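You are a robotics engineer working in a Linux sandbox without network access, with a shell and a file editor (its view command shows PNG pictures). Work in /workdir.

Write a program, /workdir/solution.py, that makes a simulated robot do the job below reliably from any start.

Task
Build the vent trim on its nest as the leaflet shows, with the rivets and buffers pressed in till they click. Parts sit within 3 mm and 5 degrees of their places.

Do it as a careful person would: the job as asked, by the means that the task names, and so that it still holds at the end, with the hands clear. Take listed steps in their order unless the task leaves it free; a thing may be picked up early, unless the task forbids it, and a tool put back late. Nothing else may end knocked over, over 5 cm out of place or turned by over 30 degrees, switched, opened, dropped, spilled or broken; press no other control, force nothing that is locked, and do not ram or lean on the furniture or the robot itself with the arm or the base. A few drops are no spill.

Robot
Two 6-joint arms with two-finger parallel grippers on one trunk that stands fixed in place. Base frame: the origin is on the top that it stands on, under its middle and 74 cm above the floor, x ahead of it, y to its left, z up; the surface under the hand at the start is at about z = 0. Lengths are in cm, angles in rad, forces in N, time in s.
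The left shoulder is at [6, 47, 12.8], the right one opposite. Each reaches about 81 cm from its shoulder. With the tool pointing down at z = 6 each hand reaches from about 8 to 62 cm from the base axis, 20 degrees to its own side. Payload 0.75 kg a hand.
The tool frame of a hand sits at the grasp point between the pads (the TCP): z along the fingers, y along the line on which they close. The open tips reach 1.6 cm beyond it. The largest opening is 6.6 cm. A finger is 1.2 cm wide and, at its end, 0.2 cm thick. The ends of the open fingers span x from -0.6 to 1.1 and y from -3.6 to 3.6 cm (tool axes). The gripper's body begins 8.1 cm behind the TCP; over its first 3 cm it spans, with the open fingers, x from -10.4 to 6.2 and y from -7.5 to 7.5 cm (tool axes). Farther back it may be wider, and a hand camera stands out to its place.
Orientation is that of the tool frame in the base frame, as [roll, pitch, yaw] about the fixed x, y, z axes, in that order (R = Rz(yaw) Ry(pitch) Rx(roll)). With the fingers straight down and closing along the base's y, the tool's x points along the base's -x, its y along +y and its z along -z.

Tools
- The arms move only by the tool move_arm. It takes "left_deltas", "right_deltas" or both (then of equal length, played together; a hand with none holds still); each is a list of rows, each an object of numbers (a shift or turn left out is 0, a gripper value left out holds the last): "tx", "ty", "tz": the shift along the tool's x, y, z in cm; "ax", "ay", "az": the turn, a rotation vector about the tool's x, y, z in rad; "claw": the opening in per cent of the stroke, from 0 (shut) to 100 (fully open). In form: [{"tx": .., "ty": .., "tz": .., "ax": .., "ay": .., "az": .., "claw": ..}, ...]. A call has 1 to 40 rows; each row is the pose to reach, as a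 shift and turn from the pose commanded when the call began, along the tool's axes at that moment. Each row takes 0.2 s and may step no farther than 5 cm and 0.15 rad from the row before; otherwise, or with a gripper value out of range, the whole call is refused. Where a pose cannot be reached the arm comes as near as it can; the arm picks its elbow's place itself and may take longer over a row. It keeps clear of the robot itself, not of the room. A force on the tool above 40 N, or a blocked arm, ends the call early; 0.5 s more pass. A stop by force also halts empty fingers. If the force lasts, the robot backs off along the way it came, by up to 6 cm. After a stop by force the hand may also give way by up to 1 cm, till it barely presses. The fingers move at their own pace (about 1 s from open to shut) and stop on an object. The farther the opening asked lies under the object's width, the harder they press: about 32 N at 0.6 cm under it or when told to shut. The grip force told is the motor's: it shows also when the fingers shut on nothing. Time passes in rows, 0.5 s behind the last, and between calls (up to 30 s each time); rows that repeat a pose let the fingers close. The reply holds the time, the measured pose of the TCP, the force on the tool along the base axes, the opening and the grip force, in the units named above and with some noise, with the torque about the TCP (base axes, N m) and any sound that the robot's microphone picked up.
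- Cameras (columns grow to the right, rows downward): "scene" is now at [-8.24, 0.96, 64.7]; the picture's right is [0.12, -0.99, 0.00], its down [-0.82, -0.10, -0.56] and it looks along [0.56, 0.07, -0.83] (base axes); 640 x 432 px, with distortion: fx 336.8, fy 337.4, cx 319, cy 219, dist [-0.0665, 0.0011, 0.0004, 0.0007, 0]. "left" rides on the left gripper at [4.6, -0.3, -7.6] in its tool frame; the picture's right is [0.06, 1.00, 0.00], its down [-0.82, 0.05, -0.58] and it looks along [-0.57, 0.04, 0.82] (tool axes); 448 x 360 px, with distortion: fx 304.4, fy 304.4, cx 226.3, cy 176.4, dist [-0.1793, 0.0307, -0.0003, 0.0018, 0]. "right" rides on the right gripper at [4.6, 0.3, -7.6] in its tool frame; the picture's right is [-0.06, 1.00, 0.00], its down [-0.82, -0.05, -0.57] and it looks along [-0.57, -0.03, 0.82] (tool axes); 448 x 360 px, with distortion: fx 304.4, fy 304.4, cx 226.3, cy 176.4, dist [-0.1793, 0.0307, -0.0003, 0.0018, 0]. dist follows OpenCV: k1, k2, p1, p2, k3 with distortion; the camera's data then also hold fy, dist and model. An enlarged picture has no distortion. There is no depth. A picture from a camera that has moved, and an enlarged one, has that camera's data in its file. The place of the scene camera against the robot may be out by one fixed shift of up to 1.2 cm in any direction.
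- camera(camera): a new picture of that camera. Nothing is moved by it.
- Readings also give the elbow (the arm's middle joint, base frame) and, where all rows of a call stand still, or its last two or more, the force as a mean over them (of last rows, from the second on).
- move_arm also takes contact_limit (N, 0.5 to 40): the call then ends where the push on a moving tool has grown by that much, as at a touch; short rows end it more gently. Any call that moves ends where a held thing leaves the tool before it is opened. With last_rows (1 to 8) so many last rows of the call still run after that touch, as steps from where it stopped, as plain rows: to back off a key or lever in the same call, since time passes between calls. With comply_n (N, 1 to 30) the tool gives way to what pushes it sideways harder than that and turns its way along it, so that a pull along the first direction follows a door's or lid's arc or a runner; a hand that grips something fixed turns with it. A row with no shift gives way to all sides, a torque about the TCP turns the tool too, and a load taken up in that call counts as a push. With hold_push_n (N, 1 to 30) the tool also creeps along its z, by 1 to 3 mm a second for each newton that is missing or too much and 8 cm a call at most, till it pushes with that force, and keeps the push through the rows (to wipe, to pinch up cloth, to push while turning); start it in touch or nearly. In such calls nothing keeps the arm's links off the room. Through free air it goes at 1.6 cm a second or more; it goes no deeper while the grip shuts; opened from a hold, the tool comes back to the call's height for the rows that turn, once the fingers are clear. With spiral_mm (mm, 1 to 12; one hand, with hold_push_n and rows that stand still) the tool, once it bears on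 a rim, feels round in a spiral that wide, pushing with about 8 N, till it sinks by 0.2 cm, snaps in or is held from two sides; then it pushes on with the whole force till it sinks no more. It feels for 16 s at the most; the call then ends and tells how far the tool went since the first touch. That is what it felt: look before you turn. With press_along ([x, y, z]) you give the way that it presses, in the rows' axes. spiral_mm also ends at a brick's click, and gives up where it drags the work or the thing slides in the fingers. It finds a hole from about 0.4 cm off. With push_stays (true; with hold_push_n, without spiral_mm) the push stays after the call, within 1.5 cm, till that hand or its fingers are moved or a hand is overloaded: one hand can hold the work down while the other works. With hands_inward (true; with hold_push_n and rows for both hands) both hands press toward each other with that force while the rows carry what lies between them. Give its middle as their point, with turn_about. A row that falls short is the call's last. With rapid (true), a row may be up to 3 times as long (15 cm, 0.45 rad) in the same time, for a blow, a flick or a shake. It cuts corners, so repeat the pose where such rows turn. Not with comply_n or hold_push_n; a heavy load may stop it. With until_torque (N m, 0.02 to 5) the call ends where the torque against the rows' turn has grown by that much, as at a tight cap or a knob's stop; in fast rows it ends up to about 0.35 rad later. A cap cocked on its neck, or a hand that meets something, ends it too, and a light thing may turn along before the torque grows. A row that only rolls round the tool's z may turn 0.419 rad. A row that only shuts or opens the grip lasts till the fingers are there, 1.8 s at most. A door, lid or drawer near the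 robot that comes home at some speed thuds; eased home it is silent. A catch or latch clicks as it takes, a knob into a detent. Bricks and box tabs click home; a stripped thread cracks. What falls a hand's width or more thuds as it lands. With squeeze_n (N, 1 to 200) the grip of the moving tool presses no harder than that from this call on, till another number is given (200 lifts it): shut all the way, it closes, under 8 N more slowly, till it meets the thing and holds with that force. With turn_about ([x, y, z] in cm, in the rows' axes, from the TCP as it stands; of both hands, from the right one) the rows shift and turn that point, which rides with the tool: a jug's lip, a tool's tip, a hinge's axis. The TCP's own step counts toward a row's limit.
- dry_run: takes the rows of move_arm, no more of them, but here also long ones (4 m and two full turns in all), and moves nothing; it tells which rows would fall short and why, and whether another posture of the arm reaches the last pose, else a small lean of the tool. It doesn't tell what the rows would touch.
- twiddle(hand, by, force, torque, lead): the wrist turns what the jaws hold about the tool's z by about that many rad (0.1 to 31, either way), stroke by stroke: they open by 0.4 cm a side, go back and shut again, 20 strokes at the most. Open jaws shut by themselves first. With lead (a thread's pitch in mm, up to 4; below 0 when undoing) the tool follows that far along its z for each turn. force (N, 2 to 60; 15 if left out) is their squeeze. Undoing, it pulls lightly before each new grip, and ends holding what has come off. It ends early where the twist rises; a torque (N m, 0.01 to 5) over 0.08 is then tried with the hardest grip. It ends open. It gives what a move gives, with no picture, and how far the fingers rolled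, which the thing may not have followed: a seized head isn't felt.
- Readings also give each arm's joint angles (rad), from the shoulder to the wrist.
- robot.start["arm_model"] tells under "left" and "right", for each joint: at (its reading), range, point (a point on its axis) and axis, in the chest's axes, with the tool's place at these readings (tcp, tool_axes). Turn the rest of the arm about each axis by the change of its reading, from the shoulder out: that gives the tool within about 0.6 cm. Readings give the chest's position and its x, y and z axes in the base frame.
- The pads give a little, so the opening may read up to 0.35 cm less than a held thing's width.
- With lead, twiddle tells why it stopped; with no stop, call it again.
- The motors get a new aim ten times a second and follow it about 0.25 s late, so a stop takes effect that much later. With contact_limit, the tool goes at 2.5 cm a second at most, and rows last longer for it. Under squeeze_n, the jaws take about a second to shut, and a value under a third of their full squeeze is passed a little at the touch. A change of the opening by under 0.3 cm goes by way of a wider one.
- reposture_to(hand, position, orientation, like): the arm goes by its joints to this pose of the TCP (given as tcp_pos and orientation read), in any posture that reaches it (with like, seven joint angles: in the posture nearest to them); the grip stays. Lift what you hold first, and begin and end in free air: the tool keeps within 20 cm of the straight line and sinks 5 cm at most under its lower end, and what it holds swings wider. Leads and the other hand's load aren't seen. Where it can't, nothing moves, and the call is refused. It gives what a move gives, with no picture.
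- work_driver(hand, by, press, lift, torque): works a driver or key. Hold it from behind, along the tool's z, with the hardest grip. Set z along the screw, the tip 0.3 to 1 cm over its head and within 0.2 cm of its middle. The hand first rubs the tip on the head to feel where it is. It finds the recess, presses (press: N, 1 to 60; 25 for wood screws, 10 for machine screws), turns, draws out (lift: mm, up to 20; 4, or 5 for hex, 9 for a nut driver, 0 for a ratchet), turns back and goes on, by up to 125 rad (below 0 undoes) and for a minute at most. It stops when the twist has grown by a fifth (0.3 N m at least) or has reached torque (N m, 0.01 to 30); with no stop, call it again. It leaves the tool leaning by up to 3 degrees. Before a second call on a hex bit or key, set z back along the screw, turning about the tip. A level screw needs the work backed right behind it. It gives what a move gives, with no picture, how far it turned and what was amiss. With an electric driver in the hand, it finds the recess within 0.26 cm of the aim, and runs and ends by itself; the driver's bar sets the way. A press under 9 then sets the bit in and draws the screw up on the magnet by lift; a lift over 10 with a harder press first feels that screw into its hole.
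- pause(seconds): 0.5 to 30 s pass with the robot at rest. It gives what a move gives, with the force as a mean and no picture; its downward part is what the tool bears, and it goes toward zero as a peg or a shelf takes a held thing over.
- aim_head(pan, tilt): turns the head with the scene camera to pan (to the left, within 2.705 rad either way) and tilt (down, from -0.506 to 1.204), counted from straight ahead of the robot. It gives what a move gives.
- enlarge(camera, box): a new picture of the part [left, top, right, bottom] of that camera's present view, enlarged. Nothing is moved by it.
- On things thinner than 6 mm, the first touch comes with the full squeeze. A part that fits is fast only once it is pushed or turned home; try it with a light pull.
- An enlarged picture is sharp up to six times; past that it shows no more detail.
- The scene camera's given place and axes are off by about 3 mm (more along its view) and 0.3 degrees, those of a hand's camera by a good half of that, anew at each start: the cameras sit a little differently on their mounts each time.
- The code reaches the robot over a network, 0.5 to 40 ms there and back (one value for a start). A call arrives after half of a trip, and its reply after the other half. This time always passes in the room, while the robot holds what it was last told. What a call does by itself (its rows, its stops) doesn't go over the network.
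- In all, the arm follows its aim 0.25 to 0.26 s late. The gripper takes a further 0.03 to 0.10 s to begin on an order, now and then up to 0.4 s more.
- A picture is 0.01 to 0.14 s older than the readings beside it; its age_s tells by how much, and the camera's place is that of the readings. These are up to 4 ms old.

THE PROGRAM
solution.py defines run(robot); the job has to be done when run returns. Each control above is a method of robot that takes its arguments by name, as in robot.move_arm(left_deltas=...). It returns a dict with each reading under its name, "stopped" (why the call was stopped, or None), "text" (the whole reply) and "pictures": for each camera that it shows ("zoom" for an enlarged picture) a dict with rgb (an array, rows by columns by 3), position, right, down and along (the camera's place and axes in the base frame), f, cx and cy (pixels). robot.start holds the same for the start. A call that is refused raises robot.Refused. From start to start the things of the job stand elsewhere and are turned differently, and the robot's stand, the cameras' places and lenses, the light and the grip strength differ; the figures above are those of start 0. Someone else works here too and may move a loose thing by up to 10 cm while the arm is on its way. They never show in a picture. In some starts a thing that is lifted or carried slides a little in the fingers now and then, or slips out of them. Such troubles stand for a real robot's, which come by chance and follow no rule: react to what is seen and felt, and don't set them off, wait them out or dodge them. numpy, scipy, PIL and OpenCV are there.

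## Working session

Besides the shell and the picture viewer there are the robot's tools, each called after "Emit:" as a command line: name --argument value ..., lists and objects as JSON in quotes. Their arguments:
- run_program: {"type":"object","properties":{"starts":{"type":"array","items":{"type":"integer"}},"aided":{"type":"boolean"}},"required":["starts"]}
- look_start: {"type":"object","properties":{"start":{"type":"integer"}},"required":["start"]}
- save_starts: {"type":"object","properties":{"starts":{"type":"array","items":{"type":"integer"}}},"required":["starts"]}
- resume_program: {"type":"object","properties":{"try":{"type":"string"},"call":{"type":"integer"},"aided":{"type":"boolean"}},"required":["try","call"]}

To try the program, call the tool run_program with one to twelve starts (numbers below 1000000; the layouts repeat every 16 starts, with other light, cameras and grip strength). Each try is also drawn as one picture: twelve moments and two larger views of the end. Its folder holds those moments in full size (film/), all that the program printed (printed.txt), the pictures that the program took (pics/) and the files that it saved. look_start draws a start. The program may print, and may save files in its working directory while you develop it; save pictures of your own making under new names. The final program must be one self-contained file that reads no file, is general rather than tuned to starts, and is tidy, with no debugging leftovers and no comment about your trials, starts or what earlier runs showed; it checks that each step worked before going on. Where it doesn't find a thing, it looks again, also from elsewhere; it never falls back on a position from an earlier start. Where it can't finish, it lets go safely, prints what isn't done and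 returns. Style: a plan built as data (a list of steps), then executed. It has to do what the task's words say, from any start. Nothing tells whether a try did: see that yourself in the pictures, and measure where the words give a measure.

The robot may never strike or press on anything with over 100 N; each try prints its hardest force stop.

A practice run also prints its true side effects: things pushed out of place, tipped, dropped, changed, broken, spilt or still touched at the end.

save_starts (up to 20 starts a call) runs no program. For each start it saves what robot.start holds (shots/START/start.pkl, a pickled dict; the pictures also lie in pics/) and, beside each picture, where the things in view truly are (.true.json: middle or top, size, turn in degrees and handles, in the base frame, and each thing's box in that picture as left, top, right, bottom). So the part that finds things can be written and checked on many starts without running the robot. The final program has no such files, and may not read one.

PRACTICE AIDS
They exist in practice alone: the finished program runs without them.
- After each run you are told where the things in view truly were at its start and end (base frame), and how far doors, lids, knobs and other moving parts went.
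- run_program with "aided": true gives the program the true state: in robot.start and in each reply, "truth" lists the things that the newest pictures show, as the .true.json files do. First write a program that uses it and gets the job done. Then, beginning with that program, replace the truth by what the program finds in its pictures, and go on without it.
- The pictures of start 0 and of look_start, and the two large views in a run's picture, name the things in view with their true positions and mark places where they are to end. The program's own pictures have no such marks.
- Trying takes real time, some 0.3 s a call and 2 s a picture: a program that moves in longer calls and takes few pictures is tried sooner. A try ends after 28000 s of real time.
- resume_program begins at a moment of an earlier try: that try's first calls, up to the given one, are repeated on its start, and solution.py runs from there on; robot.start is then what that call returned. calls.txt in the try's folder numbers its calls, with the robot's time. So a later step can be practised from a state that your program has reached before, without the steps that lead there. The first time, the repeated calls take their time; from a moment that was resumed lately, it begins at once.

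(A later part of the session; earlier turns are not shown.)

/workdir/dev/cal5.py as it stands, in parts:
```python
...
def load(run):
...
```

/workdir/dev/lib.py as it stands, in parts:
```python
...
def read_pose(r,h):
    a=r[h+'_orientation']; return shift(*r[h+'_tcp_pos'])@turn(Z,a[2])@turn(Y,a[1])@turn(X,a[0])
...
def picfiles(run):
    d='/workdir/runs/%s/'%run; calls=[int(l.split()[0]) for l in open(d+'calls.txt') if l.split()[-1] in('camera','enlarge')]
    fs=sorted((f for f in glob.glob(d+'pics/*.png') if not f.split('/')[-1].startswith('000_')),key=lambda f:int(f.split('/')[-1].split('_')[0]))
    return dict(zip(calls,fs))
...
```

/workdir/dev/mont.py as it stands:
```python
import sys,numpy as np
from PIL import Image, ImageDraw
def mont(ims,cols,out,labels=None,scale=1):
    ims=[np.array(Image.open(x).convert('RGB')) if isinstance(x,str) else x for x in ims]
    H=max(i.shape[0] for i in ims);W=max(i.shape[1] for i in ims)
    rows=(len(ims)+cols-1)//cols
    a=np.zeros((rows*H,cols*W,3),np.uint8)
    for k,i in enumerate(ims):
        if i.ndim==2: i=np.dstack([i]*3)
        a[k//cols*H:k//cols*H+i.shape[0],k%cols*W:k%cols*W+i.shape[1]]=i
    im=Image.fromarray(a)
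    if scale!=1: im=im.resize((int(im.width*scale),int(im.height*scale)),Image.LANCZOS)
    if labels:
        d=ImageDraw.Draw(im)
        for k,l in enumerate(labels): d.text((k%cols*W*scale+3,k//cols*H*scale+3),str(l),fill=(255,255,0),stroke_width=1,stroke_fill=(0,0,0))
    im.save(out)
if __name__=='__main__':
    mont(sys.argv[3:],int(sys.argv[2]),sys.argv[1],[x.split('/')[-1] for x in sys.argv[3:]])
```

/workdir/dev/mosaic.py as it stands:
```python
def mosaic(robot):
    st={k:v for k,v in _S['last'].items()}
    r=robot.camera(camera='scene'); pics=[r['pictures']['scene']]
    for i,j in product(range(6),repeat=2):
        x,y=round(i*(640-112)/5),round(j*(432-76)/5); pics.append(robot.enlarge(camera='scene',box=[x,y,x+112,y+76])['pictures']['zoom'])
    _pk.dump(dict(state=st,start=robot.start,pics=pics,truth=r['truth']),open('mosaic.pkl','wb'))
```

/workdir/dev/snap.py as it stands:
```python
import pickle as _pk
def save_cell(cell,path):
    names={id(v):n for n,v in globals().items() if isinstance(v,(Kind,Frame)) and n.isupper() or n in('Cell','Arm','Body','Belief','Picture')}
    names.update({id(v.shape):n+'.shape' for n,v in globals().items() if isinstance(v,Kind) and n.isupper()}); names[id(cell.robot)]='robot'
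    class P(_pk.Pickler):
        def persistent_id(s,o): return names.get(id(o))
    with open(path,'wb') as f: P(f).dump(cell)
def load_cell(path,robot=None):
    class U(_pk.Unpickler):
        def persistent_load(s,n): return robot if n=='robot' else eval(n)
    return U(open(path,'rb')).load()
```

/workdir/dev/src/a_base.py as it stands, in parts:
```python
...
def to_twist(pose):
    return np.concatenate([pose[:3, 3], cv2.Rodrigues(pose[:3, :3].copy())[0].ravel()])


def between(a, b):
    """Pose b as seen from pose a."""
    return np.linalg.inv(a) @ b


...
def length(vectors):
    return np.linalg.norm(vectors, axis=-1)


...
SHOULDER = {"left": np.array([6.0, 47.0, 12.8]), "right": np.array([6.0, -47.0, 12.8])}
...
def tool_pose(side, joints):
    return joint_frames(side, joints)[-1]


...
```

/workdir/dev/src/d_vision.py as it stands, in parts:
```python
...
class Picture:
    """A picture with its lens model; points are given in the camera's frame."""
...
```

```bash
cd /workdir/dev; export OMP_NUM_THREADS=1 OPENBLAS_NUM_THREADS=1; cat > /tmp/c.py <<'EOF'
import sys; sys.path.insert(0,'/workdir/dev')
from lib import *
for run in ('016_start38','016_start39','016_start41'):
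    D=pickle.load(open('/workdir/runs/%s/dbg.pkl'%run,'rb')); st=pickle.load(open('/workdir/runs/%s/mosaic.pkl'%run,'rb'))['start']
    for h in SHOULDER:
        A=[];B=[];Rr=[]; seat=between(read_pose(st,h),Picture(st['pictures'][h]).read_pose)
        for mv in D['moves']:
            f=picfiles(run).get(mv['call']+1)
            if not f or mv['side']!=h: continue
            P=Picture(dict(json.load(open(f[:-4]+'.json')),rgb=np.zeros((2,2,3)))).read_pose; T=tool_pose(h,mv['q'])
            if length((T@seat-P)[:3,3])>2: continue
            A.append(np.c_[np.eye(3),T[:3,:3]]); B.append((P-T)[:3,3]); Rr.append((np.c_[np.eye(3),T[:3,:3]],to_twist(P@np.linalg.inv(T@seat))[3:]))
        A=np.concatenate(A);B=np.concatenate(B); x=np.linalg.lstsq(A,B,rcond=None)[0]; r=np.concatenate([b for a,b in Rr]); y=np.linalg.lstsq(A,r,rcond=None)[0]
        print(run,h,x,'res %.3f'%np.std(A@x-B),'rot',(y*1e3).round(1),'res %.1f'%np.std((A@y-r)*1e3),'model-read',np.array(st['arm_model'][h]['tcp'])+[0,0,12.8]-st[h+'_tcp_pos'])
    for h in SHOULDER: print([ (m['sag']*1e3).round(0).astype(int).tolist() for m in D['moves'] if m['side']==h][::15])
print({k:v for k,v in st['pictures']['left'].items() if k!='rgb'})
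EOF
python3 /tmp/c.py
```

```text
016_start38 left [-0.071 -0.145  0.079  4.648 -0.275 -7.621] res 0.014 rot [-0.4  0.5  0.1 -1.2 -0.8  0.3] res 0.7 model-read [0. 0. 0.]
016_start38 right [-0.049  0.065 -0.076  4.648  0.284 -7.61 ] res 0.017 rot [-0.3  0.3  0.1 -0.2 -0.8  0. ] res 0.7 model-read [ 0.01 -0.02 -0.01]
[[-1, 1, -1, 1, 1, -1], [0, -1, 1, -1, 0, 0], [0, 1, 1, -1, 0, 0], [0, 1, -1, -1, 2, 1]]
[[1, 1, -1, -1, 1, 1], [2, 0, 1, 0, 1, 1], [0, -1, 2, 1, 0, -2], [0, -1, 1, 1, 0, 0], [-1, 1, -1, -1, 1, 1], [0, 1, 0, -1, 1, 0], [0, 1, 0, 0, 3, 1], [0, 0, 0, 0, 3, 1], [0, 1, 0, 1, 2, 0], [0, 1, 1, 1, 2, -1], [0, -1, 2, 1, 3, 0], [-1, 1, -1, 1, 3, -2], [-1, 0, -3, 1, 4, -2], [-1, 0, -3, 3, 5, -3]]
016_start39 left [-0.139  0.063  0.084  4.647 -0.28  -7.604] res 0.020 rot [-1.3  1.1  0.9 -1.  -0.8  0.7] res 0.8 model-read [0.01 0.01 0.  ]
016_start39 right [ 0.057  0.048 -0.071  4.646  0.275 -7.614] res 0.015 rot [-1.3  1.1  1.4 -0.8 -0.8  1. ] res 0.6 model-read [0.   0.02 0.  ]
[[-1, 1, -1, 1, 1, -1], [0, 0, 0, 1, -1, 0], [1, -1, 1, -1, 0, 2], [0, 1, 1, -1, -3, -1], [-1, 0, 2, 0, -2, -3], [-2, 0, 4, -1, -4, -3], [-2, -2, 4, 0, -1, -2], [-2, 0, 4, 0, -1, -2], [-2, -1, 8, 0, -5, -1], [-2, -2, 11, -1, -7, 0], [-3, -1, 11, -1, -9, -1], [-3, -1, 13, -1, -11, -1], [-3, -3, 15, 0, -10, -2], [-4, -5, 16, 0, -11, -3], [-4, -5, 18, 0, -14, -4], [-4, -7, 21, -1, -16, -3], [-4, -7, 22, -1, -16, -2]]
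[[1, 1, -1, -1, 1, 1], [-1, 0, 2, 1, 0, 0], [0, 1, -1, -1, 0, -2]]
016_start41 left [-0.098  0.103  0.091  4.643 -0.281 -7.6  ] res 0.015 rot [ 0.9 -0.3  1.  -0.   0.9  2. ] res 0.5 model-read [0.   0.01 0.  ]
016_start41 right [ 0.064  0.019 -0.047  4.647  0.274 -7.593] res 0.015 rot [ 0.9 -0.6  1.5  0.7  1.4  0.9] res 0.6 model-read [ 0.01  0.02 -0.02]
[[-1, 1, 0, 1, 1, -1], [-1, -1, -2, 0, -1, -1], [0, -1, 0, 0, -2, 0]]
[[1, 1, -1, -1, 1, 1], [0, 1, 1, 1, -1, 1], [1, 0, 2, 0, 1, 0], [0, -3, 3, 0, 0, 0], [-2, -2, 2, 0, 0, -3], [-1, 1, 4, 0, -1, -1], [-2, 1, 2, 0, 0, -2], [-1, -1, 4, 0, -2, -2], [0, 1, 2, -1, -1, -1], [0, 2, -1, -1, 1, 0], [-1, 2, -1, 0, 3, 0], [-1, 1, 0, 0, 2, -2], [-1, 1, 0, 0, 2, -2], [-2, 1, -2, 0, 3, -3], [-3, 1, -1, 1, 3, -4], [-3, 2, -4, 1, 2, -5], [-5, 4, -8, 1, 3, -7], [-5, 3, -8, 1, 3, -9], [-5, 4, -9, 2, 5, -10]]
{'position': array([34.85, 46.63, 27.96]), 'right': array([-0.061,  0.998,  0.003]), 'down': array([0.828, 0.049, 0.559]), 'along': array([ 0.557,  0.037, -0.829]), 'f': 304.4, 'cx': 226.3, 'cy': 176.4, 'fy': 304.4, 'dist': array([-0.179,  0.031, -0.   ,  0.002,  0.   ]), 'model': 'radial', 'age_s': 0.068}
```

```bash
cd /workdir/dev; ls; wc -l src/*.py; cat build.py; cat src/a_base.py src/b_shapes.py
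```

```text
build.py
cal1.pkl
cal1.py
cal2.py
cal3.py
cal4.py
cal5.py
debug.py
ed.py
fr.py
fr2.py
lib.py
mock.py
mont.py
mosaic.py
offscan.py
p1.py
p2.py
p3.py
p4.py
p5.py
probe_lib.py
shapefit.py
show.py
snap.py
src
t1.py
t10.py
t11.py
t12.py
t13.py
t14.py
t2.py
t3.py
t4.py
t5.py
t6.py
t7.py
t8.py
t9.py
v0.py
  122 src/a_base.py
  179 src/b_shapes.py
  143 src/c_parts.py
  216 src/d_vision.py
  112 src/e_belief.py
  145 src/f_arm.py
  212 src/g_cell.py
   92 src/h_routes.py
  181 src/i_survey.py
  115 src/j_grasps.py
  164 src/k_handling.py
   94 src/l_task.py
 1775 total
import glob,sys
def source(extra=()):
    return '\n\n'.join(open(f).read() for f in sorted(glob.glob('/workdir/dev/src/*.py'))+list(extra))
if __name__=='__main__':
    s=source(sys.argv[1:]); compile(s,'solution.py','exec'); open('/workdir/solution.py','w').write(s); print(s.count('\n'),'lines')
"""Builds the vent trim on its nest.

Parts are found and followed by fitting their outlines to the pictures. One Kalman filter
holds their poses together with the errors of the arms and cameras, so every picture also
calibrates the robot. Lengths are in cm, angles in rad and forces in N; a pose is a 4x4 matrix.
"""
from collections import namedtuple
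from contextlib import suppress
from functools import cached_property, lru_cache
from itertools import product

import cv2
import numpy as np
from scipy import ndimage
from scipy.linalg import block_diag
from scipy.spatial import ConvexHull, cKDTree
from scipy.spatial.distance import cdist

# ------------------------------------------------------------------ poses

X, Y, Z = range(3)
UP = np.array([0.0, 0.0, 1.0])


def shift(x=0.0, y=0.0, z=0.0):
    pose = np.tile(np.eye(4), np.broadcast(x, y, z).shape + (1, 1))
    pose[..., X, 3], pose[..., Y, 3], pose[..., Z, 3] = x, y, z
    return pose


def turn(axis, angle):
    pose = np.tile(np.eye(4), np.shape(angle) + (1, 1))
    i, j = (axis + 1) % 3, (axis + 2) % 3
    pose[..., i, i] = pose[..., j, j] = np.cos(angle)
    pose[..., j, i], pose[..., i, j] = np.sin(angle), -np.sin(angle)
    return pose


def from_twist(twist):
    """The pose for a shift and a rotation vector, given as six numbers."""
    pose = np.eye(4)
    pose[:3, :3], pose[:3, 3] = cv2.Rodrigues(np.array(twist[3:], float))[0], twist[:3]
    return pose


def to_twist(pose):
    return np.concatenate([pose[:3, 3], cv2.Rodrigues(pose[:3, :3].copy())[0].ravel()])


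def between(a, b):
    """Pose b as seen from pose a."""
    return np.linalg.inv(a) @ b


def apply(pose, points):
    return np.atleast_2d(points) @ np.swapaxes(pose[..., :3, :3], -1, -2) + pose[..., None, :3, 3]


def length(vectors):
    return np.linalg.norm(vectors, axis=-1)


def unit(vectors):
    return vectors / (length(vectors)[..., None] + 1e-12)


def tilt_of(pose):
    return np.arccos(np.clip(pose[..., Z, Z], -1, 1))


def heading(vector):
    return np.arctan2(vector[..., Y], vector[..., X])


# ------------------------------------------------------------------ arm kinematics

SHOULDER = {"left": np.array([6.0, 47.0, 12.8]), "right": np.array([6.0, -47.0, 12.8])}
UPPER_ARM, ELBOW_OFFSET, FOREARM, HAND = 30.0, 5.955, 30.0, 19.98
JOINT_AXES = (Z, Y, Y, Z, Y, Z)
JOINT_LOW = np.array([-2.6, -1.5, 0.45, -2.6, 0.25, -2.95])
JOINT_HIGH = np.array([2.6, 1.19, 3.0, 2.6, 2.13, 2.95])


def joint_frames(side, joints):
    """The frames of the six joints; the last one is the tool's."""
    links = (SHOULDER[side], 0, (ELBOW_OFFSET, 0, UPPER_ARM), (0, 0, FOREARM), 0, (0, 0, HAND))
    frames = [np.eye(4)]
    for i, (axis, link) in enumerate(zip(JOINT_AXES, links)):
        step = turn(axis, joints[..., i])
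        step[..., :3, 3] = link
        frames.append(frames[-1] @ step)
    return frames[1:]


def tool_pose(side, joints):
    return joint_frames(side, joints)[-1]


def tool_jacobian(side, joints, point=None):
    """Shift of a point on the tool and turn of the tool for each joint, in base axes."""
    frames = joint_frames(side, joints)
    point = frames[-1][:3, 3] if point is None else point
    axes = np.array([frame[:3, axis] for frame, axis in zip(frames, JOINT_AXES)])
    return np.c_[np.cross(axes, point - np.array(frames)[:, :3, 3]), axes].T


def joints_for(side, pose):
    """Elbow-up joint angles for tool poses; NaN where they are out of reach."""
    wrist = pose[..., :3, 3] - HAND * pose[..., :3, Z] - SHOULDER[side]
    out, up, span = length(wrist[..., :2]), wrist[..., Z], length(wrist)
    upper = np.hypot(UPPER_ARM, ELBOW_OFFSET)
    cosine = (upper ** 2 + span ** 2 - FOREARM ** 2) / (2 * upper * span)
    lean = np.arctan2(out, up) - np.arccos(np.where(np.abs(cosine) <= 1, cosine, np.nan))
    forearm = np.arctan2(out - upper * np.sin(lean), up - upper * np.cos(lean))
    waist, shoulder = heading(wrist), lean - np.arctan2(ELBOW_OFFSET, UPPER_ARM)
    rest = np.swapaxes(turn(Z, waist) @ turn(Y, forearm), -1, -2) @ pose
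    return np.stack([waist, shoulder, forearm - shoulder, heading(rest[..., Z]), tilt_of(rest),
                     np.arctan2(rest[..., Z, Y], -rest[..., Z, X])], -1)


def joint_margin(joints):
    return np.nan_to_num(np.minimum(joints - JOINT_LOW, JOINT_HIGH - joints).min(-1), nan=-1.0)
# ------------------------------------------------------------------ shapes

EDGE_STEP = 0.07


def edge_samples(start, end, face_a, face_b):
    """Rows of (point, tangent, normal of one face, normal of the other) along an edge."""
    start, end = np.array(start, float), np.array(end, float)
    count = max(1, round(length(end - start) / EDGE_STEP))
    rows = np.tile([start, unit(end - start), face_a, face_b], (count, 1, 1))
    rows[:, 0] += (end - start) * ((np.arange(count) + 0.5) / count)[:, None]
    return rows


def sides_of(polygon, height):
    corners = np.c_[np.array(polygon), np.full(len(polygon), height)]
    return zip(corners, np.roll(corners, -1, 0))


class Shape:
    """A solid, known by its edges and by a test for points inside it."""

    def __init__(self, edges):
        self.edges = np.concatenate(edges)
        self.low, self.high = self.edges[:, 0].min(0), self.edges[:, 0].max(0)
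        self.corners = np.array(list(product(*zip(self.low, self.high))))

    def inside(self, points):
        raise NotImplementedError

    @cached_property
    def cloud(self):
        """Points on the solid's edges and just under its surface."""
        axes = [np.linspace(low + 0.04, high - 0.04, int((high - low) / 0.25) + 2)
                for low, high in zip(self.low, self.high)]
        points = np.stack(np.meshgrid(*axes), -1)
        solid = self.inside(points)
        return np.r_[points[solid & ~ndimage.binary_erosion(solid)], self.edges[::5, 0]]

    @cached_property
    def sparse_cloud(self):
        return self.cloud[np.unique(np.rint(self.cloud / 1.5), axis=0, return_index=True)[1]]

    def hides(self, points, eye):
        """Which of the points lie behind the solid, seen from the eye."""
        ray = eye - points + 1e-9
        limits = (np.array([self.low, self.high])[:, None] - points) / ray
        enter, leave = limits.min(0).max(1).clip(0, 1), limits.max(0).min(1).clip(0, 1)
        hidden = leave > enter
        steps = np.linspace(enter[hidden], leave[hidden], 24)[..., None]
        hidden[hidden] = self.inside(points[hidden] + steps * ray[hidden]).any(0)
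        return hidden

    def outline(self, eye):
        """Points, tangents, outward normals and weights of the edges turned to the eye."""
        point, tangent, face_a, face_b = np.swapaxes(self.edges, 0, 1)
        ray = eye - point
        sees_a, sees_b = (ray * face_a).sum(1) > 0, (ray * face_b).sum(1) > 0
        flatness = (face_a * face_b).sum(1)
        rim = sees_a != sees_b
        weight = rim + (sees_a & sees_b) * np.select([flatness > 0.9999, flatness < 0.6], [1, 0.3])
        outward = unit(np.cross(ray, tangent))
        outward *= np.sign((outward * (face_a + face_b)).sum(1))[:, None]
        outward = np.where(rim[:, None], outward, unit(face_a + face_b))
        return [column[weight > 0] for column in (point, tangent, outward, weight)]


class Turned(Shape):
    """A body of revolution about z; the profile lists (z, radius) from the bottom up."""

    def __init__(self, profile):
        self.profile = np.array(profile, float)
        corners = np.array([(radius, 0, z) for z, radius in profile], float)
        faces = [-UP, *unit(np.cross([0, 1, 0], np.diff(corners, axis=0))), UP]
        sides = 48
        half = turn(Z, np.pi / sides)[:3, :3]
        edges = []
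        for i, corner in enumerate(corners):
            count = round(2 * np.pi * corner[X] / EDGE_STEP)
            edges.append(self.around(np.array([[corner, (0, 1, 0), faces[i], faces[i + 1]]]), count))
            if i and corner[Z] > corners[i - 1, Z]:
                flank = edge_samples(corners[i - 1], corner, half @ faces[i], half.T @ faces[i])
                edges.append(self.around(flank, sides))
        super().__init__(edges)

    @staticmethod
    def around(rows, count):
        return np.concatenate([rows @ turn(Z, 2 * np.pi * i / count)[:3, :3] for i in range(count)])

    def inside(self, points):
        return length(points[..., :2]) < np.interp(points[..., Z], *self.profile.T, left=0, right=0)


class Plate(Shape):
    """A flat-bottomed part. Each layer sets the height within a polygon; later ones prevail."""
    CELL = 0.025

    def __init__(self, layers, pins=(), shiny=False):
        corners = np.concatenate([polygon for polygon, _ in layers])
        self.origin, self.shiny = corners.min(0) - 0.5, shiny
        self.heights = np.zeros(self.cell(corners.max(0) + 0.5)[::-1], np.float32)
        for polygon, height in layers:
            cv2.fillPoly(self.heights, [self.cell(np.array(polygon))], height)
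        edges = []
        for polygon, _ in layers:
            for start, end in sides_of(polygon, 0.0):
                edges += self.wall_edges(start, end) + self.wall_edges(end, start)
        for (x, y), pin in pins:
            edges.append(pin.edges + np.outer([1, 0, 0, 0], [x, y, 0]))
            cv2.fillPoly(self.heights, [self.cell(disc(x, y, pin.high[X] / 2))], pin.high[Z])
        super().__init__(edges)

    def wall_edges(self, start, end):
        normal = unit(np.cross(end - start, UP))
        top = edge_samples(start, end, normal, UP)
        inner, outer = (self.height(top[:, 0] + side * normal) for side in (-0.05, 0.05))
        foot = edge_samples(start, end, normal, -UP)[(inner > 0) & (outer == 0)]
        top[:, 0, Z] = inner
        return [top[inner > outer], foot]

    def outline(self, eye):
        """The sides of a shiny plate mirror the bench, so its top edges show better than its foot."""
        point, tangent, outward, weight = super().outline(eye)
        return point, tangent, outward, np.where(point[:, Z] > 0, 1, 0.3) if self.shiny else weight

    def cell(self, points):
        return np.rint((points[..., :2] - self.origin) / self.CELL).astype(np.int32)

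    def height(self, points):
        cells = self.cell(points).clip(0, np.array(self.heights.shape[::-1]) - 1)
        return self.heights[cells[..., Y], cells[..., X]]

    def inside(self, points):
        return (points[..., Z] > 0) & (points[..., Z] < self.height(points))


class Blocks(Shape):
    """Convex solids, each given by its corners, with lines (start, end, normal) drawn on them."""

    def __init__(self, *blocks, lines=()):
        hulls = [ConvexHull(corners) for corners in blocks]
        self.planes = [np.unique(hull.equations.round(5), axis=0) for hull in hulls]
        edges = [edge_samples(start, end, normal, normal) for start, end, normal in lines]
        for hull in hulls:
            normals = hull.equations[:, :3]
            for i, neighbours in enumerate(hull.neighbors):
                for j in neighbours[neighbours > i]:
                    if normals[i] @ normals[j] < 0.99:
                        ends = hull.points[np.intersect1d(hull.simplices[i], hull.simplices[j])]
                        rows = edge_samples(*ends, normals[i], normals[j])
                        edges.append(rows[~self.inside(rows[:, 0] + 0.003 * (normals[i] + normals[j]))])
        super().__init__(edges)

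    def inside(self, points):
        return np.any([(points @ planes[:, :3].T + planes[:, 3] < 0).all(-1) for planes in self.planes], 0)


def box(x0, x1, y0, y1):
    return np.array([(x0, y0), (x1, y0), (x1, y1), (x0, y1)], float)


def rounded_block(half_x, half_y, low, high, radius):
    core = np.array([half_x, half_y, (high - low) / 2]) - radius
    corner = core + radius * unit(np.array(list(product((0, 1), repeat=3))[1:]))
    return np.concatenate([corner * signs for signs in product((-1, 1), repeat=3)]) + UP * (low + high) / 2


def disc(x, y, radius):
    angles = np.arange(32) * np.pi / 16
    return np.c_[x + radius * np.cos(angles), y + radius * np.sin(angles)]


def mirrored(*points):
    """The points and, in reverse order, their mirror images in x."""
    return np.array([*points, *[(-x, y) for x, y in points[::-1]]], float)


def holes(centres, radius=0.31):
    return [(disc(x, y, radius), 0.0) for x, y in centres]
```

```bash
cd /workdir/dev; cat src/c_parts.py
```

```text
# ------------------------------------------------------------------ the parts

NEST_TOP, CARRIER_TOP, POCKET_FLOOR, COVER_TOP = 1.2, 1.17, 0.47, 1.07
PROUD = 0.5                                         # how far a stud stands out when it is let go
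NEST_PINS = mirrored((12.7, 2.22))
EAR_HOLES = mirrored((12.7, 1.8))
TAB_HOLES = mirrored((6.0, 6.4))
RIM_HOLES = mirrored((10.3, 4.5), (4.0, -5.1))
BAR_HOLES = mirrored((4.0, 0.0))


def nest_shape():
    pin = Turned([(NEST_TOP, 0.4), (2.68, 0.4), (2.98, 0.22)])
    return Plate([(box(-16.69, 16.69, -1.99, 0.38), 0.51), (box(-14.45, 14.45, -9.2, 9.2), NEST_TOP)],
                 pins=[(centre, pin) for centre in NEST_PINS], shiny=True)


def carrier_shape():
    pin = Turned([(CARRIER_TOP, 0.27), (1.55, 0.27), (1.8, 0.15)])
    layers = [(mirrored((11.48, 4.99), (11.48, -3.7), (5.0, -7.59)), CARRIER_TOP),
              (box(-13.98, 13.98, 0.61, 2.99), CARRIER_TOP)]
    layers += [(box(x - 1.19, x + 1.19, 4.5, 7.59), CARRIER_TOP) for x in (-6, 6)]
    layers += [(box(x - 0.76, x + 0.76, near, 4.06), POCKET_FLOOR)
               for x, near in mirrored((2, -6.66), (6, -5.66))]
    layers += [(mirrored((9.21, 2.71), (9.21, -2.4), (4.37, -5.31)), 0.0)]
    layers += holes(mirrored((10.3, 3.2), (4.0, 3.8), (4.0, -6.4))) + holes(TAB_HOLES) + holes(EAR_HOLES, 0.43)
    return Plate(layers, pins=[(centre, pin) for centre in mirrored((8.0, 3.8), (10.3, -1.2))])


def rim_shape():
    band = np.r_[mirrored((11.06, 5.86), (11.06, -2.12), (4.87, -5.86)),
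                 mirrored((-9.54, 5.86), (-9.54, -1.27), (-4.46, -4.34))]
    return Plate([(band, COVER_TOP)] + holes(RIM_HOLES, 0.3))


def bar_shape():
    return Plate([(box(-9.16, 9.16, -0.76, 0.76), COVER_TOP)] + holes(BAR_HOLES, 0.3))


def vane_shape(half, rib):
    stripe = sides_of(box(-0.31, 0.31, 0.3 - rib, rib - 0.3), 1.48)
    return Blocks(rounded_block(0.7, half, 0, 0.58, 0.06), rounded_block(0.68, rib, 0.2, 1.42, 0.26),
                  lines=[(start, end, UP) for start, end in stripe])


def holder_shape():
    return Plate([(box(-9, 9, -4, 4), 1.57)] + holes(product((-6.75, -2.25, 2.25, 6.75), (-2.25, 2.25)), 0.3))


def rivet_shape():
    return Turned([(-2.1, 0.15), (-1.88, 0.28), (0, 0.28), (0, 0.7), (0.55, 0.7), (0.7, 0.55)])


def buffer_shape():
    return Turned([(-1.1, 0.15), (-0.88, 0.28), (0, 0.28), (0, 0.75), (0.9, 0.75), (1.2, 0.52)])


def leaflet_shape():
    """The leaning board on its stand, with the frames printed on it."""
    board = turn(X, np.radians(60))
    lines = [((-20, y, 0), (20, y, 0)) for y in (9.7, 18.5, 27.2)]
    lines += [((x, low, 0), (x, high, 0))
              for x, low, high in ((-10.1, 1, 27.2), (0, 9.7, 27.2), (5, 1, 9.7), (10.1, 9.7, 27.2))]
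    return Blocks([(x, y, z) for x in (-21, 21) for y, z in ((0, 0), (15.1, 26.15), (16, 0))],
                  lines=[(*apply(board, line), board[:3, Z]) for line in lines])


# Cross-sections of a finger: z, its x range, and its y range counted from half the opening.
FINGER = np.array([(1.555, -0.2, 0.8, -0.01, 0.145), (-3.2, -1.97, 1.72, 0.48, 2.275),
                   (-4.7, -2.6, 2.6, 0.62, 2.7), (-6.3, -2.8, 2.7, 0.75, 2.7)])
TIP = shift(0.3, 0.0, 1.555)


@lru_cache(64)
def finger_shape(width, sections=4, grown=0.0):
    """Both fingers in the tool's frame."""
    rings = [[(x, width / 2 + y, z) for x, y in product((x0, x1), (y0, y1))]
             for z, x0, x1, y0, y1 in FINGER[:sections] + grown * np.array([1, -1, 1, -1, 1])]
    return Blocks(*[np.array(a + b) * [1, side, 1] for a, b in zip(rings, rings[1:]) for side in (-1, 1)])


@lru_cache(64)
def finger_balls(width):
    """Rows of (x, y, z, radius) that fill both fingers."""
    balls = []
    for z in (1.48, 1.25, 0.95, 0.55, 0.0, -0.7, -1.6, -2.8, -4.2, -5.6, -7.0):
        x0, x1, y0, y1 = (np.interp(-z, -FINGER[:, 0], column) for column in FINGER.T[1:])
        radius = (y1 - y0) / 2
        balls += [(x, side * (width + y0 + y1) / 2, z, 1.15 * radius)
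                  for x in np.linspace(x0 + radius, x1 - radius, 4 if z > 0.5 else 3) for side in (-1, 1)]
    return np.array(balls)


HAND_BALLS = np.array([(x, y, -9.6, 2.0) for x in (-1.9, 1.4) for y in (-6.1, -3, 0, 3, 6.1)]
                      + [(5.2, 0, -8.0, 1.7), (4.5, 0, -11.0, 2.2), (-5.5, 0, -11.0, 2.9)]
                      + [(-8.8, y, z, 2.4) for y in (-1, 1) for z in (-10.2, -12.5)]
                      + [(0, 0, z, 4.5) for z in (-13.5, -17.0, -20.0)])


def resting(shape, tilt):
    """The pose of a shape that is tipped about its y and lies on the level z = 0, about the origin."""
    points = apply(turn(Y, tilt), shape.edges[:, 0])
    return shift(-(points[:, X].min() + points[:, X].max()) / 2, 0, -points[:, Z].min()) @ turn(Y, tilt)


Grip = namedtuple("Grip", "width poses")           # poses of the fingertips in the part's frame


class Kind:
    """A sort of thing. It is seated with its first grip; depth is how far it then goes in."""
    round = False

    def __init__(self, name, shape, count=1, tilts=(0,), symmetry=1, holds=(), width=0.0, depth=0.0):
        self.name, self.shape, self.count, self.depth = name, shape, count, depth
        self.rests = [resting(shape, np.radians(tilt)) for tilt in tilts]
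        self.symmetries = turn(Z, np.arange(symmetry) * 2 * np.pi / symmetry)
        poses = [shift(x, y, z + 0.5 * abs(np.sin(lean))) @ turn(Z, yaw + flip) @ turn(Y, np.pi + lean)
                 for x, y, z, yaw in holds for flip in (0, np.pi) for lean in np.radians(np.arange(-45, 36, 5))]
        self.grips = [Grip(width, np.array(poses))]


class Stud(Kind):
    """A rivet or buffer. It is held by its head or, just to move it, by its stem or its two ends."""
    round = True

    def __init__(self, name, shape, count, tilts, head):
        low, high = shape.low[Z], shape.high[Z]
        super().__init__(name, shape, count, tilts, symmetry=24, depth=-low - PROUD)
        fan = turn(Y, np.radians(np.arange(0, 360, 4))) @ shift(z=0.25)
        self.grips = [Grip(2 * shape.high[X], shift(z=head) @ fan), Grip(0.56, shift(z=-0.85) @ fan),
                      Grip(high - low, shift(z=(low + high) / 2) @ turn(Y, np.pi / 2) @ turn(Z, [-1.57, 1.57]) @ fan[0])]


NEST = Kind("nest", nest_shape())
LEAFLET = Kind("leaflet", leaflet_shape())
HOLDER = Kind("rivet holder", holder_shape())
CARRIER = Kind("carrier", carrier_shape(), holds=[(0, 3.85, 0.25, 0), (0, -6.45, 0.25, 0)], width=2.3, depth=1.8)
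RIM = Kind("rim", rim_shape(), holds=[(0, -5.1, 0.25, 0)], width=1.55, depth=0.65)
BAR = Kind("closing bar", bar_shape(), symmetry=2, holds=[(0, 0, 0.25, 0)], width=1.55, depth=0.65)
LONG_VANE = Kind("long vane", vane_shape(5.3, 3.71), 2, symmetry=2, holds=[(0, 0, 0.4, np.pi / 2)], width=1.4, depth=0.7)
SHORT_VANE = Kind("short vane", vane_shape(4.8, 3.01), 2, symmetry=2, holds=[(0, 0, 0.4, np.pi / 2)], width=1.4, depth=0.7)
RIVET = Stud("rivet", rivet_shape(), 6, tilts=(77.4, 180, 45), head=0.28)
BUFFER = Stud("buffer", buffer_shape(), 2, tilts=(90, 0, 180), head=0.5)
```

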